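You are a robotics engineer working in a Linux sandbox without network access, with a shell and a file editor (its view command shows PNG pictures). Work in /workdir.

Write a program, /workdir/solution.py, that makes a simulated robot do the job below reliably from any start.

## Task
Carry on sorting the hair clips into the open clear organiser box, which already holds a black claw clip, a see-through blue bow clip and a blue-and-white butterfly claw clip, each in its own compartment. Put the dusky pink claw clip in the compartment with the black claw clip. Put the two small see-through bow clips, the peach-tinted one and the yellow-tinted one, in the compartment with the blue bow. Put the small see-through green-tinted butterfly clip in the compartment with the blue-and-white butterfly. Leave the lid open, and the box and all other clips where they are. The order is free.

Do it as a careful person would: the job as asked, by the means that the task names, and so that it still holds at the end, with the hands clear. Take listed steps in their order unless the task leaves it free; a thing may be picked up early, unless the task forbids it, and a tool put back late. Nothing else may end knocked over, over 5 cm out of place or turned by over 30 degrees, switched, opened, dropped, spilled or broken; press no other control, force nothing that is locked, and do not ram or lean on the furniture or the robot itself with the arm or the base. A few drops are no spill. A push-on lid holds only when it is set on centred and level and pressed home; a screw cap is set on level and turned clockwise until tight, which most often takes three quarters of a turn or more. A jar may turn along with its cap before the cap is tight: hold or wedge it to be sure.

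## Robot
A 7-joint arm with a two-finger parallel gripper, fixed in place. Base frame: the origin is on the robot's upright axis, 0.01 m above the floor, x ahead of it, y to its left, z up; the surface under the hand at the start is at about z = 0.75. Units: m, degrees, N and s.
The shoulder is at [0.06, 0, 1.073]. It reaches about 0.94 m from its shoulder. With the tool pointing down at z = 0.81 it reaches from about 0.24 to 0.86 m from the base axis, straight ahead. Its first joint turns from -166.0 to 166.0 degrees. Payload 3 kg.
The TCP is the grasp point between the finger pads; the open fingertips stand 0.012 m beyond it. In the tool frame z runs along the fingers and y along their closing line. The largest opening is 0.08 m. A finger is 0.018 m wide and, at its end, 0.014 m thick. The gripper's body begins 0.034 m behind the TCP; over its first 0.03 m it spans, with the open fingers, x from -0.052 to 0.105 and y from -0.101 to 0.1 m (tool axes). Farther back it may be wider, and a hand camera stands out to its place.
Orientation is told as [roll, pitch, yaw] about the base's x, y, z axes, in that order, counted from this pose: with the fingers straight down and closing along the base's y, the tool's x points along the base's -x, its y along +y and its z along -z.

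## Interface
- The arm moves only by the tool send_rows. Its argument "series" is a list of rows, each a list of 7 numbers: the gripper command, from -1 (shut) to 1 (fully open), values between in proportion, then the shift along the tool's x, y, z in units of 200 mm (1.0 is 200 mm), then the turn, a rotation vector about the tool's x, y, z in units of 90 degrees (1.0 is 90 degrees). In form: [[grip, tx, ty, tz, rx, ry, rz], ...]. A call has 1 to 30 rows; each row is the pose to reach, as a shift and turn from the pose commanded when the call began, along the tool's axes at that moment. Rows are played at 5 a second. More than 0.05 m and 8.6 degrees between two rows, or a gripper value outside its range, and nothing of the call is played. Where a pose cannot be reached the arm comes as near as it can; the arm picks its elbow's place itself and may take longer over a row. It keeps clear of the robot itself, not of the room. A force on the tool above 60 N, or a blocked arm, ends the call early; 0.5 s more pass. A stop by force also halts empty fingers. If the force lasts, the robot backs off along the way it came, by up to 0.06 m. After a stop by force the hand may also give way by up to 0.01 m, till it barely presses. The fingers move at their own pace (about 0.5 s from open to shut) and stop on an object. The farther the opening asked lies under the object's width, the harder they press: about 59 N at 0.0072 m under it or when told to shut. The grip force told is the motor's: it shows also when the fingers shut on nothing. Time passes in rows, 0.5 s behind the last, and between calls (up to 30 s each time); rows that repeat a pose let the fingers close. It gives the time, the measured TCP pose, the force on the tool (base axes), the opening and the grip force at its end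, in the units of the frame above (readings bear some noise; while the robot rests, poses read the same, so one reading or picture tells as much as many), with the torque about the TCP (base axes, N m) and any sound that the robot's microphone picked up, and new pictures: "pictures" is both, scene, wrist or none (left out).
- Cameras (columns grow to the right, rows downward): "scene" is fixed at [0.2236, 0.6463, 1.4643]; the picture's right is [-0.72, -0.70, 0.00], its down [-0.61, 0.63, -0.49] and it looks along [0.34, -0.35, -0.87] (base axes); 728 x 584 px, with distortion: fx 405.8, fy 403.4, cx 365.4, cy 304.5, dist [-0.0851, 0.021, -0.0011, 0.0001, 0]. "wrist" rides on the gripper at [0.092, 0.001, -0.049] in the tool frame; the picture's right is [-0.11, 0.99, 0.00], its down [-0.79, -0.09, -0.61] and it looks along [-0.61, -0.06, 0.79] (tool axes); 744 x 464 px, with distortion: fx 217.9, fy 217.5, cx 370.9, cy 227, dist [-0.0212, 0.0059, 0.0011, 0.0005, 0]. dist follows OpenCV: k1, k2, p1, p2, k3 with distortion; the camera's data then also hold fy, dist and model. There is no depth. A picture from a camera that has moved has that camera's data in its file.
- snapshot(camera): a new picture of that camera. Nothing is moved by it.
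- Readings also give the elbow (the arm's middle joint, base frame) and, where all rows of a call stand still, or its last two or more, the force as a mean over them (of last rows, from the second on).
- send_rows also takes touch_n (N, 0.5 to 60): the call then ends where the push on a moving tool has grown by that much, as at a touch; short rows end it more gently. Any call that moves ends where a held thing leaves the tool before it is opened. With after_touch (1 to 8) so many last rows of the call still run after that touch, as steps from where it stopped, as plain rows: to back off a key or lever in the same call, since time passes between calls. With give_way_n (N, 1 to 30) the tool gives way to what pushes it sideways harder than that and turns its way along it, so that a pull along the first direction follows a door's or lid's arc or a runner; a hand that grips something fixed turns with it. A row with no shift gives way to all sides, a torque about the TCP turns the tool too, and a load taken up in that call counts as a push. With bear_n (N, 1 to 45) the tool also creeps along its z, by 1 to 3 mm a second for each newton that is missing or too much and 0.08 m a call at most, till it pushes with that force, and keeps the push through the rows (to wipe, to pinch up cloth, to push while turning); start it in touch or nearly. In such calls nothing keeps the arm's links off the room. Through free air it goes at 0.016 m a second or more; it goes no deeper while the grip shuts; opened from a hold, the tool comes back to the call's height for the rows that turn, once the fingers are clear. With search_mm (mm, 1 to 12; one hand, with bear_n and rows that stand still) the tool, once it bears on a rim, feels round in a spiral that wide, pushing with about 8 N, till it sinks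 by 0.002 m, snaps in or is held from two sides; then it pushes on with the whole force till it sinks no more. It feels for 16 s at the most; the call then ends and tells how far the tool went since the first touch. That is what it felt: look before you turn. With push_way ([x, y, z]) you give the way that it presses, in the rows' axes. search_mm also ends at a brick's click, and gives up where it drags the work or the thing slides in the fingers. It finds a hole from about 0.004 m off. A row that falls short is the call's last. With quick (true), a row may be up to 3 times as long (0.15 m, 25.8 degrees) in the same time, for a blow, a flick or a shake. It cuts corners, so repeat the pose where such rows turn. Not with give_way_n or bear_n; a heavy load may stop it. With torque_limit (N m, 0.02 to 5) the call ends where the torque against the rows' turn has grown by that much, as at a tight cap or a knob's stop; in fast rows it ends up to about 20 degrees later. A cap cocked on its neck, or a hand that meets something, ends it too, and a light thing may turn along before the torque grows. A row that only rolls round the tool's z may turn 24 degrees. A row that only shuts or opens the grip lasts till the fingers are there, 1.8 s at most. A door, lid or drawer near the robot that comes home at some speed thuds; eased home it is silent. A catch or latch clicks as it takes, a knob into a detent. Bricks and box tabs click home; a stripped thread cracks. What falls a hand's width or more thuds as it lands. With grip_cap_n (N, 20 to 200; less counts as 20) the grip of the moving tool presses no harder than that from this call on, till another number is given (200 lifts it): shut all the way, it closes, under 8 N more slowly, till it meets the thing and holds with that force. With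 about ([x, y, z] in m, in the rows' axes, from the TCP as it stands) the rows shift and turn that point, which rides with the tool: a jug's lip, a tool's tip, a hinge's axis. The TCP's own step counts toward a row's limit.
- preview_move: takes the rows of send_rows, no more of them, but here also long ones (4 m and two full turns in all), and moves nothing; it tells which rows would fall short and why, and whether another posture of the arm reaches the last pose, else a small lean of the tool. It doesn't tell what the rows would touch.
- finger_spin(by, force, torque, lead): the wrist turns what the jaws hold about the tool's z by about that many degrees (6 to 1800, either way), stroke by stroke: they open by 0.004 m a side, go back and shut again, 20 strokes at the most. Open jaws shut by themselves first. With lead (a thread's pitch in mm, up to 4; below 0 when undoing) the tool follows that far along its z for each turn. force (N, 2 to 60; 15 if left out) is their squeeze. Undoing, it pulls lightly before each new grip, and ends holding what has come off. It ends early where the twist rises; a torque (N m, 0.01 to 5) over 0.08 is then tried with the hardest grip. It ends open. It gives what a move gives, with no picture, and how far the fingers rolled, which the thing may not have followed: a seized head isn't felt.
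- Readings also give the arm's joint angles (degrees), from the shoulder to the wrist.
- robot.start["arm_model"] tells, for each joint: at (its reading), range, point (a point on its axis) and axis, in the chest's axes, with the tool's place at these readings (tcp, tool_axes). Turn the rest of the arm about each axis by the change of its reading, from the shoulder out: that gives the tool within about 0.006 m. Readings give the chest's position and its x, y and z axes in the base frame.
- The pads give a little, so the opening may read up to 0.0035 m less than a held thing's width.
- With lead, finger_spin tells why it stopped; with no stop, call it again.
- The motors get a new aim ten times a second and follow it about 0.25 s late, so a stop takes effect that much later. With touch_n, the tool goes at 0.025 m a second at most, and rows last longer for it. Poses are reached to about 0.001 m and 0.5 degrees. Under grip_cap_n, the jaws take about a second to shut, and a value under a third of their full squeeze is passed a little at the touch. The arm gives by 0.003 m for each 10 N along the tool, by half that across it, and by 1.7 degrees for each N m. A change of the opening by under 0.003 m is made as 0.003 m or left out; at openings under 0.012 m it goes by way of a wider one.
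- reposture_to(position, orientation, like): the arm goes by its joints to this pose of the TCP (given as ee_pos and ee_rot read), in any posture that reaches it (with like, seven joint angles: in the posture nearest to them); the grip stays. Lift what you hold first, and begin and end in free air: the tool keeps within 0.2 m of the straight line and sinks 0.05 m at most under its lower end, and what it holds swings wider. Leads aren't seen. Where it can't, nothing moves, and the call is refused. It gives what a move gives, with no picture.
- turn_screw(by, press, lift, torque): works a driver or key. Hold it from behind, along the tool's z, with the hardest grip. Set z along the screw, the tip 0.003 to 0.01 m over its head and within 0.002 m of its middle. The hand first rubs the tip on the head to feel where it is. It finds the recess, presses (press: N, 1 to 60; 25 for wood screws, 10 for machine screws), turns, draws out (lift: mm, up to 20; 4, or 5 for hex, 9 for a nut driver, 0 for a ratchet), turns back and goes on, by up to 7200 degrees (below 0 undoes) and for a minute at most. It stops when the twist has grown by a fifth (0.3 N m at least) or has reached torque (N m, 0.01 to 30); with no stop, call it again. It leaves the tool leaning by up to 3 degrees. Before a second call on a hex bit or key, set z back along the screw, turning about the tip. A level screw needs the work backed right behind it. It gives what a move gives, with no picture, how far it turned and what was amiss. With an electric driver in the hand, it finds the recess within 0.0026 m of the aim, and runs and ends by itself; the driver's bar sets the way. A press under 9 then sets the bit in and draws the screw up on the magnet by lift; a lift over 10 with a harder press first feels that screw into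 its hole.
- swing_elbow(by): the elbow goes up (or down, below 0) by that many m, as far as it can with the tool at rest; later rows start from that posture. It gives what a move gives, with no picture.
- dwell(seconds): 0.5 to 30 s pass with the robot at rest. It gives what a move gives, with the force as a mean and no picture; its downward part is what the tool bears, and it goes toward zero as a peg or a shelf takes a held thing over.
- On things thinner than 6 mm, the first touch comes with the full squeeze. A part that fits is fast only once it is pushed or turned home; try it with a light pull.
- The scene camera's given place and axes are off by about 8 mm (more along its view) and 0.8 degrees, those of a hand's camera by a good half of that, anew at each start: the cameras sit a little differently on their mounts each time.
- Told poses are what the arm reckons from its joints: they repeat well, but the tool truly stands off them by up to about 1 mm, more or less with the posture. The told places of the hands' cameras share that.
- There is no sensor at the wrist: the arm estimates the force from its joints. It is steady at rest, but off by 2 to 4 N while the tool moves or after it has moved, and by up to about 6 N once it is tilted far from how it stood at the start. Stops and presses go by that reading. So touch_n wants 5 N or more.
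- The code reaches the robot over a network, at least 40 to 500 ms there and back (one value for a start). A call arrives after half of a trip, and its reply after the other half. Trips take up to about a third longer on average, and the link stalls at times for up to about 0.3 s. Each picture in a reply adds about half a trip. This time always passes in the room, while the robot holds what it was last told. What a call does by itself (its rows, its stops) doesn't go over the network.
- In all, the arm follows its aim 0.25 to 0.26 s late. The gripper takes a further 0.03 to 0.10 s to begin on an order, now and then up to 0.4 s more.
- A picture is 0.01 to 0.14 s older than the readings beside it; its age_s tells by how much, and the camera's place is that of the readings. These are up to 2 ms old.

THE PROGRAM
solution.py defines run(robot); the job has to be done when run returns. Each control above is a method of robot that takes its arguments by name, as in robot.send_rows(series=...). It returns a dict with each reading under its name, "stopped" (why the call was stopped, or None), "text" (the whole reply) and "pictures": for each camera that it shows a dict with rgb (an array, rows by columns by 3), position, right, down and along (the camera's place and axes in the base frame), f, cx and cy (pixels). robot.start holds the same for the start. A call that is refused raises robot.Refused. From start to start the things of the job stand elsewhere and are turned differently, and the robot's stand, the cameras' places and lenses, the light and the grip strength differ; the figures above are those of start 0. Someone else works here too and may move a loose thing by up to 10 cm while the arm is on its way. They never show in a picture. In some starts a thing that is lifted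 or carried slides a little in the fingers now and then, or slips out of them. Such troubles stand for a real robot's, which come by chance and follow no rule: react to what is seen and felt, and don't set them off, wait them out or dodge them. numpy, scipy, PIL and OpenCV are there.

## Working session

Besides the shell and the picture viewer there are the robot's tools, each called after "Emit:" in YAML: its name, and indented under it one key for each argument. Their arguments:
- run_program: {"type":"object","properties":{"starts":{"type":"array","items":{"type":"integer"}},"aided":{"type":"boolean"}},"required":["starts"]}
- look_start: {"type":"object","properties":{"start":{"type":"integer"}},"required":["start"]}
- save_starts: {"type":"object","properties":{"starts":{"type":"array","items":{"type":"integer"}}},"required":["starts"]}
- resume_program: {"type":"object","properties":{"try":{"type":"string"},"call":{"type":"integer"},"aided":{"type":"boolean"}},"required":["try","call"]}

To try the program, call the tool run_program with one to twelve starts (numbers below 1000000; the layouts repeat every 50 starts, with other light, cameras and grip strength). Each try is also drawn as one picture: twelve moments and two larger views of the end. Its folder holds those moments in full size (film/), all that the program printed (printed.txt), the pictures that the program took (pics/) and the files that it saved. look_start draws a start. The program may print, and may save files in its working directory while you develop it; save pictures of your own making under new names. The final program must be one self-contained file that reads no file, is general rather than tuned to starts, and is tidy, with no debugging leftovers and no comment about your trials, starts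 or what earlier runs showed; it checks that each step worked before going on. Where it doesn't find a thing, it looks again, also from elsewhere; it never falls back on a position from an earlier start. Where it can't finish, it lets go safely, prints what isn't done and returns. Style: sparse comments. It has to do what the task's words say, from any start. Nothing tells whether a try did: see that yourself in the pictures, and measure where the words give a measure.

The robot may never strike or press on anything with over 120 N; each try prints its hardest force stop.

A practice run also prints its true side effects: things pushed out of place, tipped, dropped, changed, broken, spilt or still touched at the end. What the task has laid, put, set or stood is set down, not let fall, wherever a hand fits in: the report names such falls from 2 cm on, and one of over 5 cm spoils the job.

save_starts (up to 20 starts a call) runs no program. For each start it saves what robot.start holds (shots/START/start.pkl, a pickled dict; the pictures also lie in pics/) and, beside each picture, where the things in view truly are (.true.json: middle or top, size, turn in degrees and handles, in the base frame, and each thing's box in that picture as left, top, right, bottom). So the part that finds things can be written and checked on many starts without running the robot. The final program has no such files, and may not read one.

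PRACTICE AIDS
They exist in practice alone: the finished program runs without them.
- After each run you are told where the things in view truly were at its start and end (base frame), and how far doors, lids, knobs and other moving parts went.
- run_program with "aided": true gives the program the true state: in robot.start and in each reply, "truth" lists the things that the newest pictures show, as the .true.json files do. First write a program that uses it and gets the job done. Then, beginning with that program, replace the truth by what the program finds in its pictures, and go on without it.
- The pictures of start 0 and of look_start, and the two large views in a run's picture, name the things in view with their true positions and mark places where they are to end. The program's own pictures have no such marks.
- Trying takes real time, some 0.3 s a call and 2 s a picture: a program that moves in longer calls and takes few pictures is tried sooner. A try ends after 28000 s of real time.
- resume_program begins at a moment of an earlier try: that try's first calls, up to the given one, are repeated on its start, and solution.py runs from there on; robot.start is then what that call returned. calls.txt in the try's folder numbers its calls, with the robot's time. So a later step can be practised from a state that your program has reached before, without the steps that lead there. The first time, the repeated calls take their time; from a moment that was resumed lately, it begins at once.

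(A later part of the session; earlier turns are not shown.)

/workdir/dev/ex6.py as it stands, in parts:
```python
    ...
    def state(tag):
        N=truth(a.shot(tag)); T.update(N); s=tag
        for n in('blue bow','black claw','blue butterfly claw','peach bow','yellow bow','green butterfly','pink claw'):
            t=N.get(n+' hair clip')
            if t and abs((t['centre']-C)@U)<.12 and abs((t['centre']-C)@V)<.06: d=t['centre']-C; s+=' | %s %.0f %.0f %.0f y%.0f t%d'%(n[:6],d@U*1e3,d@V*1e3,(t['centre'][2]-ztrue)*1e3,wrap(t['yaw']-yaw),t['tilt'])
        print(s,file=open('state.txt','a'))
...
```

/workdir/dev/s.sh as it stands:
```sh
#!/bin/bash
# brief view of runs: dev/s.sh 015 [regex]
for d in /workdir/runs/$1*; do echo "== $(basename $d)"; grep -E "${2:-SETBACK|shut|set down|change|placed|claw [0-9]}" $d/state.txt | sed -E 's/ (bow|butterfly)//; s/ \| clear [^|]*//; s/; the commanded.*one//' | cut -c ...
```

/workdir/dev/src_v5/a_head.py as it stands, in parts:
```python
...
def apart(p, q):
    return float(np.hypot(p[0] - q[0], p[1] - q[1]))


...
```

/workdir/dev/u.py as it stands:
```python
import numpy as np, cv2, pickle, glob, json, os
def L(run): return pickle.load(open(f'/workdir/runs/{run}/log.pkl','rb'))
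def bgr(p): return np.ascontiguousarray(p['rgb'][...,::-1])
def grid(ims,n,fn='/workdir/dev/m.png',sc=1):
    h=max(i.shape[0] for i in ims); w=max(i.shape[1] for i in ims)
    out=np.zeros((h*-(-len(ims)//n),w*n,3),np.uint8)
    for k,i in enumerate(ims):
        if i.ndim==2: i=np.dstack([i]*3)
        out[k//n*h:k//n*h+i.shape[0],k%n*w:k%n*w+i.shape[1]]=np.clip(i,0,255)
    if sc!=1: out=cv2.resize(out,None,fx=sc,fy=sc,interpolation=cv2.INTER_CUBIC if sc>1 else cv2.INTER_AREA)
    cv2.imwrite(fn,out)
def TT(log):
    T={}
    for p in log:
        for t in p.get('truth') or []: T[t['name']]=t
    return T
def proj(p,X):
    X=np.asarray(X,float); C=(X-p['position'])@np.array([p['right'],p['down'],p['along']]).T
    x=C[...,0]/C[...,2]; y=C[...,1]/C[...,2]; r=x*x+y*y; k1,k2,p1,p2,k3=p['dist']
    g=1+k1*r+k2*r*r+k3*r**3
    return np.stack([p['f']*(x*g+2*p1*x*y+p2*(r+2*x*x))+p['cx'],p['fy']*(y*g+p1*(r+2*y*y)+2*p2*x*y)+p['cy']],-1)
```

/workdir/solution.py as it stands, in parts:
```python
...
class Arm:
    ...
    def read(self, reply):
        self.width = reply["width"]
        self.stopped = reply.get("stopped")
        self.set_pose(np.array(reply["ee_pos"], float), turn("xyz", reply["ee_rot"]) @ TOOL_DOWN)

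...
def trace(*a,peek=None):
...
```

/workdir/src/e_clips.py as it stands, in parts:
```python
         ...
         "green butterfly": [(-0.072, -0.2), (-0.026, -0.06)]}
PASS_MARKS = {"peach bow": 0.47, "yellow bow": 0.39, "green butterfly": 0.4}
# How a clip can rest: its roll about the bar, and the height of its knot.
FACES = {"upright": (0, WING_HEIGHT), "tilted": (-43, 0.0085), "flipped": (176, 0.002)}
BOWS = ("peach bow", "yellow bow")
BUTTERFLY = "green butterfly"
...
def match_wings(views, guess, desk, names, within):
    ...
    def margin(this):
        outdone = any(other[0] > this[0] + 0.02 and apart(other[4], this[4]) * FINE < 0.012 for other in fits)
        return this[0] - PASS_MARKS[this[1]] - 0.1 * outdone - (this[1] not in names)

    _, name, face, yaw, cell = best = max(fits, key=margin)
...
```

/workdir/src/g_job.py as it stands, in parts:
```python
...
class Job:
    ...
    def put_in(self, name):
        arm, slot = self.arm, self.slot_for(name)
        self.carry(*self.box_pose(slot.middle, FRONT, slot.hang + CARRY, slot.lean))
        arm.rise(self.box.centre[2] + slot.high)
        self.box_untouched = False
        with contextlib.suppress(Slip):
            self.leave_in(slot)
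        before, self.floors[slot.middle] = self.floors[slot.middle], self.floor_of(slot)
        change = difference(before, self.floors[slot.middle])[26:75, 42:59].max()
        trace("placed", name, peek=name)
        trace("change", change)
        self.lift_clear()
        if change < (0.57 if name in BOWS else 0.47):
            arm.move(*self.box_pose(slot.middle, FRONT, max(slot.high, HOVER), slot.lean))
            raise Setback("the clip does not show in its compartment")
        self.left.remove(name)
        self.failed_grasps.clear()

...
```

```bash
cd /workdir; dev/s.sh 042 "SETBACK| remeasure | change |placed green|set down"; grep -E " match |SETBACK| shut " runs/042_start259/state.txt | cut -c1-75 | head -40
```

```text
== 042_start259
  44 p11 remeasure [0.0001 -0.0005 0.0000] 0.07107 0.8191
 115 p25 SETBACK forced [-0.0195 -0.0045 0.0747]
 129 p25 set down [-0.0002 0.0005 0.0016] 0.024 None
 184 p33 remeasure [-0.0005 -0.0031 0.0000] 0.4825 0.734
 188 p35 change 0.8085
 198 p38 remeasure [0.0001 -0.0000 0.0000] -0.03916 0.828
 249 p45 change 0.971
 303 p53 SETBACK forced [0.0572 -0.0118 0.0743]
 315 p53 set down [-0.0007 0.0003 0.0023] 0.0308 None
 331 p56 remeasure [-0.0001 0.0000 0.0000] 0.2286 0.766
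 434 p78 SETBACK forced [-0.0934 -0.0080 0.0953]
 445 p78 set down [-0.0001 -0.0001 0.0019] 0.036 None
 464 p81 remeasure [0.0002 -0.0004 0.0000] 0.02752 0.7957
 522 p90 change 0.8938
 918 p175 placed green| blue  -20 19 15 y-8 t27 | green 57 -27 9 y130 t0
 918 p176 change 0.7624
== 042_start281
  76 p19 SETBACK forced [-0.0190 -0.0016 0.0750]
  86 p19 set down [0.0004 -0.0007 0.0023] 0.0288 None
 101 p22 remeasure [-0.0001 0.0004 0.0000] 0.1439 0.7912
 146 p29 change 0.8563
 174 p33 SETBACK forced [0.0567 -0.0120 0.0746]
 185 p33 set down [-0.0004 0.0002 0.0018] 0.0309 None
 201 p36 remeasure [0.0002 0.0006 0.0000] 0.08144 0.7935
 225 p39 SETBACK the fingers shut on nothing [-0.0537 -0.1766 0.0123]
 286 p52 change 0.803
 351 p64 placed green| blue  -20 18 15 y-5 t28 | green 56 -20 8 y-85 t177
 351 p65 change 0.7566
 377 p70 SETBACK the clip does not sit right in the fingers [-0.1784 -0.1156 0.0336]
 403 p76 SETBACK forced [-0.0946 -0.0077 0.0970]
 412 p76 set down [-0.0003 -0.0004 0.0021] 0.036 None
 428 p79 remeasure [0.0001 0.0002 0.0000] -0.01008 0.8261
 480 p88 change 0.8409
== 042_start286
  68 p18 SETBACK the clip has slipped out [-0.2082 -0.1820 0.0495]
  90 p21 SETBACK the clip has slipped out [-0.2101 -0.1673 0.0497]
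 116 p25 SETBACK forced [-0.0192 -0.0007 0.0756]
 126 p25 set down [0.0001 -0.0001 0.0024] 0.0281 None
 143 p28 remeasure [-0.0010 -0.0007 0.0000] 0.1777 0.4946
 164 p31 SETBACK the fingers shut on nothing [-0.1996 -0.1649 0.0123]
 238 p48 change 0.708
 282 p56 SETBACK forced [0.0554 -0.0116 0.0756]
 293 p56 set down [0.0004 -0.0003 0.0019] 0.0297 None
 308 p59 remeasure [-0.0005 -0.0001 0.0000] 0.2114 0.6237
 344 p64 set down [-0.1126 0.0245 0.0037] 0.0314 None
 376 p67 SETBACK the clip has slipped out [-0.1801 -0.1098 0.0493]
 406 p74 SETBACK the clip has slipped out [-0.2086 -0.1329 0.0501]
 452 p81 change 0.8212
 604 p115 placed green| blue  -21 17 15 y-4 t28 | green 49 -29 16 y34 t60
 604 p116 change 0.4515
 606 p116 SETBACK the clip does not show in its compartment [0.0557 -0.1107 0.0853]
 654 p130 SETBACK forced [-0.0937 -0.0047 0.0964]
 670 p133 remeasure [-0.0005 0.0009 0.0000] 0.2917 0.6667
 696 p138 SETBACK the clip has slipped out [-0.1395 -0.1100 0.0710]
 718 p143 SETBACK the fingers shut on nothing [-0.1624 -0.0353 0.0351]
 754 p150 set down [-0.0276 0.0923 0.0029] 0.0317 None
 808 p159 change 0.8416
  80 p21 match [0.6510 0.3306 0.7665] ((0.5788 gre up) (0.3978 gre ti) (0.3
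  90 p23 match [0.7663 0.3958 0.7665] ((0.665 pea up) (0.4979 pea ti) (0.35
 103 p23 shut peach bow 0.024 0.0241 | inhand [1. 1. 7.] y-0 t0
 115 p25 SETBACK forced [-0.0195 -0.0045 0.0747]
 207 p40 match [0.5745 0.1671 0.7665] ((0.6 yel up) (0.431 pea up) (0.326 g
 220 p40 shut yellow bow 0.0312 0.0309 | inhand [1. 0. 6.] y1 t0
 260 p47 match [0.2595 0.2556 0.7665] ((0.2406 gre ti) (0.2399 gre up) (0.2
 269 p49 match [0.2610 0.2151 0.7665] ((0.2414 gre up) (0.2392 gre ti) (0.2
 280 p51 match [0.6570 0.3390 0.7665] ((0.586 gre up) (0.3574 gre ti) (0.34
 295 p51 shut green butterfly 0.0308 0.0299 | inhand [1. 0. 6.] y-0 t0
 303 p53 SETBACK forced [0.0572 -0.0118 0.0743]
 341 p58 match [0.6555 0.3390 0.8435] ((0.3975 gre ti) (0.3547 gre up) (0.2
 364 p64 match [0.5959 0.1595 0.7665] ((0.3847 pea fl) (0.3758 pea up) (0.3
 374 p66 match [0.7379 0.0715 0.7665] ((0.3097 pea ti) (0.309 gre up) (0.29
 382 p68 match [0.7529 0.1225 0.7665] ((0.29 pea fl) (0.2866 gre ti) (0.278
 390 p70 match [0.7569 0.0995 0.7665] ((0.2522 gre up) (0.2241 gre ti) (0.2
 399 p72 match [0.6629 0.3349 0.7665] ((0.3213 gre ti) (0.3159 gre up) (0.3
 425 p76 shut pink claw 0.036 0.03711 | inhand [ 1. -0. 27.] y0 t104
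 434 p78 SETBACK forced [-0.0934 -0.0080 0.0953]
 489 p85 shut pink claw 0.0356 0.03688 | inhand [ 2.  0. 28.] y-4 t104
 530 p92 match [0.6555 0.3390 0.7665] ((0.3481 gre ti) (0.3246 gre up) (0.3
 538 p94 match [0.6555 0.3890 0.7665] ((0.2095 gre up) (0.2009 pea up) (0.1
 547 p96 match [0.7055 0.3390 0.7665] ((0.2823 gre up) (0.2661 gre ti) (0.2
 556 p98 match [0.6055 0.3890 0.7665] ((0.2217 pea fl) (0.2145 pea up) (0.2
 566 p100 match [0.7055 0.3890 0.7665] ((0.2634 gre ti) (0.2534 gre up) (0.
 575 p102 match [0.7555 0.3390 0.7665] ((0.2958 gre up) (0.2569 gre ti) (0.
 605 p110 match [0.6542 0.3370 0.7665] ((0.3781 gre ti) (0.3235 gre up) (0.
 620 p114 match [0.6626 0.3316 0.7665] ((0.3182 gre ti) (0.2877 gre up) (0.
 657 p123 match [0.6541 0.3403 0.7665] ((0.3966 gre ti) (0.3155 gre up) (0.
 672 p127 match [0.6632 0.3331 0.7665] ((0.3381 gre ti) (0.3252 gre up) (0.
 694 p133 match [0.5969 0.1595 0.7665] ((0.3554 pea ti) (0.3535 pea fl) (0.
 704 p135 match [0.7499 0.0995 0.7665] ((0.2369 gre fl) (0.2321 gre up) (0.
 713 p137 match [0.6579 0.0355 0.7665] ((0.2941 pea ti) (0.285 pea up) (0.2
 722 p139 match [0.7469 0.0375 0.7665] ((0.3082 pea fl) (0.2828 pea ti) (0.
 731 p141 match [0.6849 0.1085 0.7665] ((0.3126 pea ti) (0.3032 pea fl) (0.
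 740 p143 match [0.6849 0.1585 0.7665] ((0.2766 pea up) (0.2636 gre up) (0.
 749 p145 match [0.6849 0.0585 0.7665] ((0.32 gre fl) (0.3087 pea up) (0.29
 758 p147 match [0.6349 0.1085 0.7665] ((0.3748 pea ti) (0.363 pea up) (0.3
 766 p149 match [0.6349 0.0585 0.7665] ((0.3038 pea ti) (0.2813 pea fl) (0.
 775 p151 match [0.6349 0.1585 0.7665] ((0.3563 pea fl) (0.3561 pea ti) (0.
```

```bash
cd /workdir && cat dev/t51.py; cat > dev/t58.py <<'E'
from lib import *
import re, multiprocessing as mp
def one(f):
    run=f.split('/')[-2]; l=L(run); out=[]
    for line in open(f):
        m=re.search(r' p(\d+) match \[(\S+) (\S+) \S+\] \(\((\S+) (\w+) (\w+)\)',line)
        if m and l[int(m[1])-1].get('truth'):
            name={'gre':BUTTERFLY,'pea':BOWS[0],'yel':BOWS[1]}[m[5]]
            T=[t for p in l[int(m[1])-2:int(m[1])] for t in p['truth'] if t['name']==name+' hair clip']
            d=apart(T[0]['centre'],[float(m[2]),float(m[3])]) if T else 1
            out.append((m[5],m[6],float(m[4]),d))
    return out
if __name__=='__main__':
    F=sorted(glob.glob('/workdir/runs/02[3-6]*/state.txt')+glob.glob('/workdir/runs/03[5-8]*/state.txt')+glob.glob('/workdir/runs/04*/state.txt'))
    with mp.Pool(3) as p: R=sum(p.map(one,F),[])
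    for n in('gre','pea','yel'):
        for f in('up','ti','fl'):
            pos=sorted(round(r[2],2) for r in R if r[:2]==(n,f) and r[3]<.035); neg=sorted(round(r[2],2) for r in R if r[:2]==(n,f) and r[3]>.06)
            print(n,f,'true',len(pos),pos[:8],'false',len(neg),neg[-6:])
E
cd dev && timeout 570 python3 t58.py
```

```text
from lib import *
import re
from multiprocessing import Pool
def tbox(v,box):
    t=v.truth.get('clear organiser box')
    if not t: return None
    b=Box(at_height(t['centre'],box.centre[2]),t['yaw']); b=Box(b.point([0,.0028,0]),b.yaw)
    f,s=b.fitted([v],height_known=False)
    return Box(at_height(f.centre,box.centre[2]),f.yaw) if apart(f.centre,b.centre)<.003 else b
def one(run):
    l=L(run); m,c,y=pickle.load(open(f'/workdir/runs/{run}/cal.pkl','rb')); V=views(l); V[0].mount[:]=m; box=Box(c,y)
    last={}; out=[]
    for k,v in enumerate(V):
        if v.tag!='look_in': continue
        v.clear=v.clear_of_hand(); b=tbox(v,box)
        if not b: continue
        mid=MIDDLES[np.abs(MIDDLES-b.local(v.tcp)[0]).argmin()]
        s=v.sample(Sheet(b.point([mid,-.016,WING_HEIGHT]),.05,.001,b.yaw).points())
        inside=set()
        for n in [*WINGS,CLAW]:
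            t=v.truth.get(n+' hair clip')
            if t:
                u,w,h=b.local(t['centre'])
                if abs(u-mid)<.02 and abs(w)<.05 and h<.04: inside.add(n)
        if mid in last:
            d=difference(last[mid][0],s); new=inside-last[mid][1]; inside|=last[mid][1]
            out.append((run,k,round(mid,3),bool(new),[d[26:e,42:59].max() for e in(75,62,56,50)]))
        last[mid]=(s,inside)
    return out
if __name__=='__main__':
    runs=[os.path.basename(d) for d in sorted(glob.glob('/workdir/runs/03[256]_*')+glob.glob('/workdir/runs/026_*')) if '036_start213' not in d]
    R=sum(Pool(8).map(one,runs),[])
    for mid in sorted({r[2] for r in R}):
        for new in (True,False):
            A=np.array([r[4] for r in R if r[2]==mid and r[3]==new]); A=np.sort(A,0)
            print(mid,new,len(A),*(np.round(A[:4] if new else A[-4:],2).T))
gre up true 143 [0.4, 0.4, 0.4, 0.4, 0.41, 0.46, 0.47, 0.47] false 70 [0.29, 0.29, 0.29, 0.3, 0.31, 0.31]
gre ti true 12 [0.32, 0.32, 0.34, 0.35, 0.38, 0.4, 0.4, 0.41] false 45 [0.28, 0.29, 0.3, 0.3, 0.32, 0.33]
gre fl true 3 [0.63, 0.72, 0.77] false 68 [0.36, 0.38, 0.38, 0.38, 0.39, 0.39]
pea up true 115 [0.42, 0.42, 0.42, 0.44, 0.44, 0.44, 0.45, 0.45] false 62 [0.4, 0.4, 0.44, 0.48, 0.52, 0.64]
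pea ti true 16 [0.41, 0.42, 0.42, 0.42, 0.43, 0.43, 0.43, 0.44] false 91 [0.39, 0.4, 0.4, 0.41, 0.41, 0.49]
pea fl true 18 [0.41, 0.42, 0.43, 0.43, 0.43, 0.44, 0.44, 0.44] false 59 [0.39, 0.39, 0.39, 0.39, 0.4, 0.4]
yel up true 236 [0.48, 0.55, 0.55, 0.55, 0.56, 0.56, 0.56, 0.57] false 4 [0.2, 0.24, 0.34, 0.37]
yel ti true 4 [0.5, 0.54, 0.65, 0.69] false 9 [0.25, 0.3, 0.33, 0.34, 0.34, 0.36]
yel fl true 2 [0.51, 0.64] false 7 [0.19, 0.19, 0.23, 0.24, 0.25, 0.27]
```

```bash
cd /workdir && sed -e "s/v.tag!='look_in'/v.tag not in('look_in','hover_over')/" -e "s/\[d\[26:e,42:59\].max() for e in(75,62,56,50)\]/[d[26:75,e:59].max() for e in(42,38,34,30)]/" -e "s#glob.glob('/workdir/runs/026_\*')#glob.glob('/workdir/runs/037_*')+glob.glob('/workdir/runs/04[02]_*')#" -e "s/Pool(8)/Pool(4)/" dev/t51.py > dev/t59.py && cd dev && OMP_NUM_THREADS=1 timeout 570 python3 t59.py
```

```text
-0.094 True 39 [0.76 0.77 0.77 0.79] [0.76 0.77 0.77 0.8 ] [0.77 0.78 0.8  0.8 ] [0.8  0.8  0.82 0.83]
-0.094 False 49 [0.34 0.36 0.38 0.4 ] [0.36 0.41 0.46 0.54] [0.37 0.46 0.49 0.72] [0.5  0.55 0.58 0.84]
-0.019 True 78 [0.62 0.63 0.63 0.64] [0.63 0.63 0.65 0.65] [0.63 0.63 0.65 0.65] [0.63 0.63 0.65 0.65]
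-0.019 False 94 [0.53 0.53 0.53 0.6 ] [0.53 0.53 0.58 0.6 ] [0.58 0.6  0.67 0.69] [0.58 0.6  0.71 0.81]
0.056 True 40 [0.44 0.61 0.61 0.62] [0.54 0.61 0.61 0.62] [0.61 0.61 0.62 0.62] [0.61 0.61 0.62 0.63]
0.056 False 59 [0.34 0.35 0.43 0.55] [0.38 0.43 0.43 0.55] [0.42 0.43 0.47 0.57] [0.43 0.47 0.48 0.57]
```

```bash
cd /workdir && python3 - <<'E'
def sub(f,a,b):
    s=open(f).read(); assert s.count(a)==1,(f,a,s.count(a)); open(f,'w').write(s.replace(a,b))
sub('src/g_job.py','[26:75, 42:59]','[26:75, 38:59]')
sub('src/g_job.py','(0.57 if name in BOWS else 0.47)','(0.48 if name == BUTTERFLY else 0.57)')
sub('src/e_clips.py','"green butterfly": 0.4}\n','"green butterfly": 0.36}\nFLIPPED_MARK = 0.42\n')
sub('src/e_clips.py','''        return this[0] - PASS_MARKS[this[1]] - 0.1 * outdone - (this[1] not in names)
''','''        needed = max(PASS_MARKS[this[1]], FLIPPED_MARK * (this[2] == "flipped"))
        return this[0] - needed - 0.1 * outdone - (this[1] not in names)
''')
E
./build.sh final; cp solution.py dev/final_v2.py; awk 'length>120' solution.py | wc -l; grep -c "trace(" solution.py
```

```text
1264 solution.py
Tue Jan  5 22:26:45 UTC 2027
0
0
```

Emit:
run_program:
  starts: [300,301,302,303,304,305,306,307,308,309,310,311]

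```text
start 300: the program ran to its end; ended at 1569 s after 949 calls; force stops 0; side effects: claw pink was dropped, not set down; pink claw hair clip was let fall 5 cm into its place; picture: runs/043_start300/film.png
truly, at the start (base frame, m): pink claw hair clip middle [0.647, 0.412, 0.756], turned -25.0 degrees; organiser box first compartment top [0.749, 0.305, 0.753], turned -88.0 degrees; peach bow hair clip middle [0.755, 0.561, 0.757], turned -102.0 degrees; organiser box third compartment top [0.752, 0.23, 0.753], turned -88.0 degrees; green butterfly hair clip middle [0.531, 0.542, 0.757], turned -171.0 degrees; organiser box fifth compartment top [0.755, 0.155, 0.753], turned -88.0 degrees; yellow bow hair clip middle [0.715, 0.615, 0.757], turned 143.0 degrees; silver bow hair clip middle [0.554, 0.109, 0.757], turned 0.0 degrees; white plush rabbit middle [0.594, 0.004, 0.767]; cream spotted bow hair clip middle [0.541, 0.165, 0.759], turned 1.0 degrees; pink bear hair clip middle [0.567, 0.197, 0.758], turned -88.0 degrees; long pale pink hair clip middle [0.587, 0.178, 0.756], turned 2.0 degrees; pink flat hair clip middle [0.624, 0.11, 0.757], turned -151.0 degrees; pink flat hair clip jaw middle [0.63, 0.114, 0.762], turned to -0.0 degrees (shut 0.0, open 26.0); blue flat hair clip middle [0.629, 0.1, 0.751], turned -128.0 degrees; blue flat hair clip jaw middle [0.634, 0.106, 0.756], turned to -0.0 degrees (shut 0.0, open 26.0)
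truly, at the end (base frame, m): pink claw hair clip middle [0.743, 0.304, 0.771], turned 92.0 degrees; organiser box first compartment top [0.749, 0.305, 0.753], turned -88.0 degrees; peach bow hair clip middle [0.746, 0.228, 0.76], turned -125.0 degrees; organiser box third compartment top [0.752, 0.23, 0.753], turned -88.0 degrees; organiser box fifth compartment top [0.755, 0.155, 0.753], turned -88.0 degrees; yellow bow hair clip middle [0.725, 0.229, 0.758], turned 81.0 degrees; pink claw hair clip jaw middle [0.729, 0.304, 0.771], turned to -0.0 degrees (shut 0.0, open 52.0); black claw hair clip jaw middle [0.771, 0.306, 0.768], turned to -0.0 degrees (shut 0.0, open 52.0); black claw hair clip middle [0.769, 0.306, 0.759], turned -91.0 degrees; blue bow hair clip middle [0.77, 0.232, 0.766], turned -93.0 degrees; yellow bow hair clip jaw middle [0.725, 0.229, 0.764], turned to -0.0 degrees (shut 0.0, open 24.0); clear organiser box middle [0.75, 0.211, 0.778], turned -88.0 degrees; yellow box handle middle [0.833, 0.215, 0.781], turned to 0.4 degrees (shut 0.0, open 90.0); organiser box lid middle [0.857, 0.216, 0.782], turned to 194.0 degrees (shut 0.0, open 194.0); blue butterfly claw hair clip jaw middle [0.77, 0.155, 0.777], turned to -0.0 degrees (shut 0.0, open 52.0); frosted flat hair clip jaw middle [0.647, 0.208, 0.756], turned to -0.0 degrees (shut 0.0, open 26.0)
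truly, parts that move: pink flat hair clip jaw turns from 0 (shut) to 26 (open) degrees: -0 at the start, -0 to -0 on the way, -0 at the end; blue flat hair clip jaw turns from 0 (shut) to 26 (open) degrees: -0 at the start, -0 to -0 on the way, -0 at the end; black flat hair clip jaw turns from 0 (shut) to 26 (open) degrees: -0 at the start, -0 to -0 on the way, -0 at the end; frosted flat hair clip jaw turns from 0 (shut) to 26 (open) degrees: -0 at the start, -0 to -0 on the way, -0 at the end; blue butterfly claw hair clip jaw turns from 0 (shut) to 52 (open) degrees: -0 at the start, -0 to -0 on the way, -0 at the end; yellow box handle turns from 0 (shut) to 90 (open) degrees: 0.3 at the start, 0.3 to 0.4 on the way, 0.4 at the end; organiser box lid turns from 0 (shut) to 194 (open) degrees: 194 at the start, 194 to 194 on the way, 194 at the end; black claw hair clip jaw turns from 0 (shut) to 52 (open) degrees: -0 at the start, -0 to -0 on the way, -0 at the end
Trying again: the clip has slipped out
Trying again: the fingers met something on the way down
Trying again: the fingers met something on the way down
Trying again: the fingers met something on the way down
Trying again: the fingers met something on the way down
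Trying again: the fingers met something on the way down
Trying again: the fingers met something on the way down
Trying again: the fingers met something on the way down
Trying again: the fingers met something on the way down
Trying again: the fingers met something on the way down
Trying again: the fingers met something on the way down
Trying again: the fingers met something on the way down
Trying again: the fingers met something on the way down
Trying again: the fingers met something on the way down
Trying again: the fingers met something on the way down
Trying again: the fingers met something on the way down
Trying again: the fingers met something on the way down
Trying again: the fingers met something on the way down
Trying again: the fingers met something on the way down
Trying again: the fingers met something on the way down
Trying again: the fingers met something on the way down
Trying again: the fingers met something on the way down
Trying again: the clip has slipped out

start 301: the program ran to its end; ended at 238 s after 136 calls; force stops 0; side effects: none; picture: runs/043_start301/film.png
truly, at the start (base frame, m): pink claw hair clip middle [0.665, 0.307, 0.767], turned -18.0 degrees; organiser box first compartment top [0.78, 0.216, 0.764], turned -101.0 degrees; peach bow hair clip middle [0.475, 0.373, 0.768], turned -5.0 degrees; organiser box third compartment top [0.767, 0.142, 0.764], turned -101.0 degrees; green butterfly hair clip middle [0.624, 0.462, 0.768], turned -116.0 degrees; organiser box fifth compartment top [0.753, 0.068, 0.764], turned -101.0 degrees; yellow bow hair clip middle [0.505, 0.237, 0.768], turned -149.0 degrees; clear shell hair clip middle [0.633, 0.404, 0.768], turned -127.0 degrees; pink claw hair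 clip jaw middle [0.665, 0.31, 0.781], turned to -0.0 degrees (shut 0.0, open 52.0)
truly, at the end (base frame, m): pink claw hair clip middle [0.771, 0.216, 0.775], turned -10.0 degrees; organiser box first compartment top [0.78, 0.216, 0.764], turned -101.0 degrees; peach bow hair clip middle [0.765, 0.139, 0.774], turned 0.0 degrees; organiser box third compartment top [0.767, 0.142, 0.764], turned -101.0 degrees; green butterfly hair clip middle [0.725, 0.078, 0.769], turned -4.0 degrees; organiser box fifth compartment top [0.753, 0.068, 0.764], turned -101.0 degrees; yellow bow hair clip middle [0.747, 0.144, 0.777], turned 135.0 degrees; pink claw hair clip jaw middle [0.767, 0.22, 0.787], turned to -0.0 degrees (shut 0.0, open 52.0); black claw hair clip jaw middle [0.804, 0.211, 0.779], turned to -0.0 degrees (shut 0.0, open 52.0); black claw hair clip middle [0.802, 0.211, 0.77], turned -102.0 degrees; blue bow hair clip middle [0.785, 0.14, 0.777], turned -109.0 degrees; clear organiser box middle [0.76, 0.124, 0.789], turned -101.0 degrees; yellow bow hair clip jaw middle [0.749, 0.14, 0.772], turned to -0.0 degrees (shut 0.0, open 24.0); yellow box handle middle [0.841, 0.109, 0.792], turned to 0.4 degrees (shut 0.0, open 90.0); organiser box lid middle [0.866, 0.104, 0.793], turned to 194.0 degrees (shut 0.0, open 194.0); blue butterfly claw hair clip jaw middle [0.767, 0.065, 0.788], turned to -0.0 degrees (shut 0.0, open 52.0)
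truly, parts that move: pink claw hair clip jaw turns from 0 (shut) to 52 (open) degrees: -0 at the start, -0 to -0 on the way, -0 at the end; black flat hair clip jaw turns from 0 (shut) to 26 (open) degrees: -0 at the start, -0 to -0 on the way, -0 at the end; frosted flat hair clip jaw turns from 0 (shut) to 26 (open) degrees: -0 at the start, -0 to -0 on the way, -0 at the end; lilac flower hair clip jaw turns from 0 (shut) to 24 (open) degrees: -0 at the start, -0 to -0 on the way, -0 at the end; blue star hair clip jaw turns from 0 (shut) to 24 (open) degrees: -0 at the start, -0 to -0 on the way, -0 at the end; blue butterfly claw hair clip jaw turns from 0 (shut) to 52 (open) degrees: -0 at the start, -0 to -0 on the way, -0 at the end; yellow box handle turns from 0 (shut) to 90 (open) degrees: 0.3 at the start, 0.3 to 0.4 on the way, 0.4 at the end; organiser box lid turns from 0 (shut) to 194 (open) degrees: 194 at the start, 194 to 194 on the way, 194 at the end

start 302: the program ran to its end; ended at 302 s after 164 calls; force stops 0; side effects: none; picture: runs/043_start302/film.png
truly, at the start (base frame, m): pink claw hair clip middle [0.688, 0.415, 0.762], turned -27.0 degrees; organiser box first compartment top [0.795, 0.317, 0.759], turned -88.0 degrees; peach bow hair clip middle [0.613, 0.437, 0.763], turned -14.0 degrees; organiser box third compartment top [0.798, 0.242, 0.759], turned -88.0 degrees; green butterfly hair clip middle [0.613, 0.554, 0.763], turned -171.0 degrees; organiser box fifth compartment top [0.8, 0.167, 0.759], turned -88.0 degrees; yellow bow hair clip middle [0.541, 0.505, 0.763], turned 131.0 degrees; cream spotted bow hair clip middle [0.56, 0.191, 0.765], turned -2.0 degrees; silver bow hair clip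 middle [0.563, 0.155, 0.763], turned -31.0 degrees; pink bear hair clip middle [0.587, 0.223, 0.764], turned -90.0 degrees; long pale pink hair clip middle [0.607, 0.202, 0.762], turned 0.0 degrees; blue star hair clip middle [0.622, 0.228, 0.763], turned -99.0 degrees; lilac flower hair clip middle [0.636, 0.201, 0.769], turned 11.0 degrees; black flat hair clip jaw middle [0.635, 0.251, 0.767], turned to -0.0 degrees (shut 0.0, open 26.0); black flat hair clip middle [0.639, 0.244, 0.763], turned -40.0 degrees; pink flat hair clip middle [0.642, 0.122, 0.762], turned 164.0 degrees
truly, at the end (base frame, m): pink claw hair clip middle [0.777, 0.312, 0.765], turned -4.0 degrees; organiser box first compartment top [0.792, 0.315, 0.759], turned -87.0 degrees; peach bow hair clip middle [0.783, 0.248, 0.765], turned 3.0 degrees; organiser box third compartment top [0.796, 0.24, 0.759], turned -87.0 degrees; green butterfly hair clip middle [0.778, 0.167, 0.765], turned 16.0 degrees; organiser box fifth compartment top [0.799, 0.165, 0.759], turned -87.0 degrees; yellow bow hair clip middle [0.78, 0.235, 0.766], turned -177.0 degrees; pink claw hair clip jaw middle [0.777, 0.315, 0.779], turned to -0.0 degrees (shut 0.0, open 52.0); black claw hair clip jaw middle [0.818, 0.316, 0.773], turned to -0.0 degrees (shut 0.0, open 52.0); black claw hair clip middle [0.815, 0.316, 0.765], turned -90.0 degrees; blue bow hair clip middle [0.815, 0.243, 0.772], turned -95.0 degrees; clear organiser box middle [0.794, 0.221, 0.784], turned -87.0 degrees; yellow box handle middle [0.876, 0.225, 0.787], turned to 0.4 degrees (shut 0.0, open 90.0); organiser box lid middle [0.901, 0.227, 0.788], turned to 194.0 degrees (shut 0.0, open 194.0); blue butterfly claw hair clip jaw middle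 [0.815, 0.166, 0.783], turned to -0.0 degrees (shut 0.0, open 52.0); blue butterfly claw hair clip middle [0.814, 0.165, 0.769], turned -107.0 degrees
truly, parts that move: black flat hair clip jaw turns from 0 (shut) to 26 (open) degrees: -0 at the start, -0 to -0 on the way, -0 at the end; pink flat hair clip jaw turns from 0 (shut) to 26 (open) degrees: -0 at the start, -0 to -0 on the way, -0 at the end; frosted flat hair clip jaw turns from 0 (shut) to 26 (open) degrees: -0 at the start, -0 to -0 on the way, -0 at the end; blue flat hair clip jaw turns from 0 (shut) to 26 (open) degrees: -0 at the start, -0 to -0 on the way, -0 at the end; pink plush hair clip jaw turns from 0 (shut) to 24 (open) degrees: -0 at the start, -0 to -0 on the way, -0 at the end; blue butterfly claw hair clip jaw turns from 0 (shut) to 52 (open) degrees: -0 at the start, -0 to -0 on the way, -0 at the end; yellow box handle turns from 0 (shut) to 90 (open) degrees: 0.3 at the start, 0.3 to 0.4 on the way, 0.4 at the end; organiser box lid turns from 0 (shut) to 194 (open) degrees: 194 at the start, 194 to 194 on the way, 194 at the end

start 303: the program ran to its end; ended at 266 s after 137 calls; force stops 0; side effects: green butterfly hair clip was let fall 3 cm into its place; picture: runs/043_start303/film.png
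truly, at the start (base frame, m): pink claw hair clip middle [0.678, 0.3, 0.761], turned -27.0 degrees; organiser box first compartment top [0.748, 0.238, 0.757], turned -92.0 degrees; peach bow hair clip middle [0.442, 0.216, 0.761], turned -75.0 degrees; organiser box third compartment top [0.746, 0.163, 0.757], turned -92.0 degrees; green butterfly hair clip middle [0.629, 0.249, 0.761], turned -173.0 degrees; organiser box fifth compartment top [0.743, 0.088, 0.757], turned -92.0 degrees; yellow bow hair clip middle [0.493, 0.276, 0.761], turned 133.0 degrees; silver bow hair clip middle [0.517, 0.001, 0.761], turned -19.0 degrees; cream spotted bow hair clip middle [0.526, 0.067, 0.763], turned 1.0 degrees; pink flat hair clip jaw middle [0.611, 0.007, 0.766], turned to -0.0 degrees (shut 0.0, open 26.0); pink bear hair clip middle [0.551, 0.099, 0.762], turned -87.0 degrees; long pale pink hair clip middle [0.572, 0.08, 0.761], turned 3.0 degrees; lilac flower hair clip middle [0.601, 0.08, 0.767], turned 14.0 degrees; white plush rabbit middle [0.581, -0.094, 0.771]; pink flat hair clip middle [0.605, 0.011, 0.761], turned 140.0 degrees; blue flat hair clip jaw middle [0.605, 0.0, 0.76], turned to -0.0 degrees (shut 0.0, open 26.0)
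truly, at the end (base frame, m): pink claw hair clip middle [0.741, 0.237, 0.764], turned -6.0 degrees; organiser box first compartment top [0.749, 0.238, 0.757], turned -92.0 degrees; peach bow hair clip middle [0.737, 0.164, 0.764], turned -8.0 degrees; organiser box third compartment top [0.746, 0.163, 0.757], turned -92.0 degrees; green butterfly hair clip middle [0.728, 0.09, 0.764], turned -125.0 degrees; organiser box fifth compartment top [0.743, 0.088, 0.757], turned -92.0 degrees; yellow bow hair clip middle [0.742, 0.156, 0.773], turned 178.0 degrees; pink claw hair clip jaw middle [0.741, 0.239, 0.777], turned to -0.0 degrees (shut 0.0, open 52.0); black claw hair clip jaw middle [0.778, 0.238, 0.772], turned to -0.0 degrees (shut 0.0, open 52.0); black claw hair clip middle [0.776, 0.238, 0.763], turned -93.0 degrees; blue bow hair clip middle [0.765, 0.164, 0.77], turned -100.0 degrees; clear organiser box middle [0.742, 0.145, 0.782], turned -92.0 degrees; yellow bow hair clip jaw middle [0.742, 0.152, 0.769], turned to -0.0 degrees (shut 0.0, open 24.0); yellow box handle middle [0.825, 0.142, 0.786], turned to 0.4 degrees (shut 0.0, open 90.0); organiser box lid middle [0.85, 0.141, 0.786], turned to 194.0 degrees (shut 0.0, open 194.0); blue butterfly claw hair clip jaw middle [0.758, 0.087, 0.781], turned to -0.0 degrees (shut 0.0, open 52.0)
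truly, parts that move: pink flat hair clip jaw turns from 0 (shut) to 26 (open) degrees: -0 at the start, -0 to -0 on the way, -0 at the end; blue flat hair clip jaw turns from 0 (shut) to 26 (open) degrees: -0 at the start, -0 to -0 on the way, -0 at the end; frosted flat hair clip jaw turns from 0 (shut) to 26 (open) degrees: -0 at the start, -0 to -0 on the way, -0 at the end; black flat hair clip jaw turns from 0 (shut) to 26 (open) degrees: -0 at the start, -0 to -0 on the way, -0 at the end; blue butterfly claw hair clip jaw turns from 0 (shut) to 52 (open) degrees: -0 at the start, -0 to -0 on the way, -0 at the end; yellow box handle turns from 0 (shut) to 90 (open) degrees: 0.3 at the start, 0.3 to 0.4 on the way, 0.4 at the end; organiser box lid turns from 0 (shut) to 194 (open) degrees: 194 at the start, 194 to 194 on the way, 194 at the end; black claw hair clip jaw turns from 0 (shut) to 52 (open) degrees: -0 at the start, -0 to -0 on the way, -0 at the end

start 304: the program ran to its end; ended at 330 s after 186 calls; force stops 0; side effects: none; picture: runs/043_start304/film.png
truly, at the start (base frame, m): pink claw hair clip middle [0.731, 0.358, 0.758], turned -31.0 degrees; organiser box first compartment top [0.76, 0.234, 0.755], turned -80.0 degrees; peach bow hair clip middle [0.647, 0.336, 0.759], turned 176.0 degrees; organiser box third compartment top [0.773, 0.16, 0.755], turned -80.0 degrees; green butterfly hair clip middle [0.738, 0.488, 0.759], turned 5.0 degrees; organiser box fifth compartment top [0.786, 0.086, 0.755], turned -80.0 degrees; yellow bow hair clip middle [0.621, 0.411, 0.759], turned -119.0 degrees; white plush rabbit middle [0.59, -0.041, 0.769]; silver bow hair clip middle [0.526, 0.096, 0.759],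 turned -68.0 degrees; pink flat hair clip jaw middle [0.608, 0.06, 0.764], turned to -0.0 degrees (shut 0.0, open 26.0); blue flat hair clip jaw middle [0.604, 0.053, 0.758], turned to -0.0 degrees (shut 0.0, open 26.0); blue flat hair clip middle [0.596, 0.054, 0.753], turned 170.0 degrees; pink flat hair clip middle [0.602, 0.064, 0.759], turned 148.0 degrees; cream spotted bow hair clip middle [0.559, 0.126, 0.761], turned -8.0 degrees; pink plush hair clip jaw middle [0.682, -0.037, 0.786], turned to -0.0 degrees (shut 0.0, open 24.0); pink plush hair clip middle [0.686, -0.037, 0.782], turned -5.0 degrees
truly, at the end (base frame, m): pink claw hair clip middle [0.751, 0.23, 0.761], turned 5.0 degrees; organiser box first compartment top [0.761, 0.235, 0.755], turned -80.0 degrees; peach bow hair clip middle [0.765, 0.162, 0.762], turned -157.0 degrees; organiser box third compartment top [0.774, 0.161, 0.755], turned -80.0 degrees; green butterfly hair clip middle [0.768, 0.086, 0.761], turned 17.0 degrees; organiser box fifth compartment top [0.786, 0.087, 0.755], turned -80.0 degrees; yellow bow hair clip middle [0.769, 0.158, 0.773], turned -156.0 degrees; pink claw hair clip jaw middle [0.75, 0.233, 0.775], turned to -0.0 degrees (shut 0.0, open 52.0); black claw hair clip jaw middle [0.786, 0.238, 0.77], turned to -0.0 degrees (shut 0.0, open 52.0); black claw hair clip middle [0.784, 0.238, 0.761], turned -80.0 degrees; blue bow hair clip middle [0.791, 0.165, 0.768], turned -86.0 degrees; clear organiser box middle [0.773, 0.142, 0.78], turned -80.0 degrees; yellow box handle middle [0.855, 0.156, 0.783], turned to 0.4 degrees (shut 0.0, open 90.0); organiser box lid middle [0.879, 0.16, 0.784], turned to 194.0 degrees (shut 0.0, open 194.0); black flat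 hair clip jaw middle [0.643, 0.18, 0.762], turned to -0.0 degrees (shut 0.0, open 26.0); black flat hair clip middle [0.646, 0.172, 0.759], turned -56.0 degrees
truly, parts that move: pink flat hair clip jaw turns from 0 (shut) to 26 (open) degrees: -0 at the start, -0 to -0 on the way, -0 at the end; blue flat hair clip jaw turns from 0 (shut) to 26 (open) degrees: -0 at the start, -0 to -0 on the way, -0 at the end; pink plush hair clip jaw turns from 0 (shut) to 24 (open) degrees: -0 at the start, -0 to -0 on the way, -0 at the end; black flat hair clip jaw turns from 0 (shut) to 26 (open) degrees: -0 at the start, -0 to -0 on the way, -0 at the end; frosted flat hair clip jaw turns from 0 (shut) to 26 (open) degrees: -0 at the start, -0 to -0 on the way, -0 at the end; blue star hair clip jaw turns from 0 (shut) to 24 (open) degrees: -0 at the start, -0 to -0 on the way, -0 at the end; blue butterfly claw hair clip jaw turns from 0 (shut) to 52 (open) degrees: -0 at the start, -0 to -0 on the way, -0 at the end; yellow box handle turns from 0 (shut) to 90 (open) degrees: 0.3 at the start, 0.3 to 0.4 on the way, 0.4 at the end
Trying again: the clip has slipped out

start 305: the program ran to its end; ended at 479 s after 220 calls; force stops 0; side effects: none; picture: runs/043_start305/film.png
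truly, at the start (base frame, m): pink claw hair clip middle [0.38, -0.635, 0.771], turned -99.0 degrees; organiser box first compartment top [0.307, -0.71, 0.768], turned -171.0 degrees; peach bow hair clip middle [0.425, -0.47, 0.771], turned -164.0 degrees; organiser box third compartment top [0.233, -0.723, 0.768], turned -171.0 degrees; green butterfly hair clip middle [0.657, -0.676, 0.771], turned 106.0 degrees; organiser box fifth compartment top [0.159, -0.735, 0.768], turned -171.0 degrees; yellow bow hair clip middle [0.215, -0.493, 0.771], turned -86.0 degrees; silver bow hair clip middle [0.074, -0.498, 0.772], turned -172.0 degrees; white plush rabbit middle [-0.013, -0.583, 0.781]; cream spotted bow hair clip middle [0.145, -0.521, 0.773], turned -87.0 degrees; pink plush hair clip jaw middle [0.009, -0.673, 0.798], turned to -0.0 degrees (shut 0.0, open 24.0); long pale pink hair clip middle [0.16, -0.566, 0.771], turned -85.0 degrees; pink bear hair clip middle [0.178, -0.545, 0.772], turned -175.0 degrees; pink plush hair clip middle [0.009, -0.677, 0.794], turned -83.0 degrees; lilac flower hair clip middle [0.161, -0.595, 0.778], turned -74.0 degrees; blue flat hair clip middle [0.09, -0.632, 0.766], turned 79.0 degrees
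truly, at the end (base frame, m): pink claw hair clip middle [0.304, -0.704, 0.774], turned -83.0 degrees; organiser box first compartment top [0.307, -0.71, 0.768], turned -171.0 degrees; peach bow hair clip middle [0.225, -0.71, 0.775], turned -83.0 degrees; organiser box third compartment top [0.233, -0.723, 0.768], turned -171.0 degrees; organiser box fifth compartment top [0.159, -0.735, 0.768], turned -171.0 degrees; yellow bow hair clip middle [0.241, -0.717, 0.78], turned -101.0 degrees; pink claw hair clip jaw middle [0.306, -0.703, 0.787], turned to -0.0 degrees (shut 0.0, open 52.0); black claw hair clip jaw middle [0.312, -0.739, 0.782], turned to -0.0 degrees (shut 0.0, open 52.0); black claw hair clip middle [0.311, -0.736, 0.773], turned -171.0 degrees; yellow bow hair clip jaw middle [0.235, -0.716, 0.781], turned to -0.0 degrees (shut 0.0, open 24.0); blue bow hair clip middle [0.238, -0.741, 0.78], turned 180.0 degrees; clear organiser box middle [0.214, -0.722, 0.792], turned -171.0 degrees; blue bow hair clip jaw middle [0.241, -0.743, 0.775], turned to -0.0 degrees (shut 0.0, open 24.0); yellow box handle middle [0.228, -0.804, 0.796], turned to 0.4 degrees (shut 0.0, open 90.0); organiser box lid middle [0.232, -0.829, 0.796], turned to 194.0 degrees (shut 0.0, open 194.0); frosted flat hair clip jaw middle [0.211, -0.622, 0.77], turned to -0.0 degrees (shut 0.0, open 26.0)
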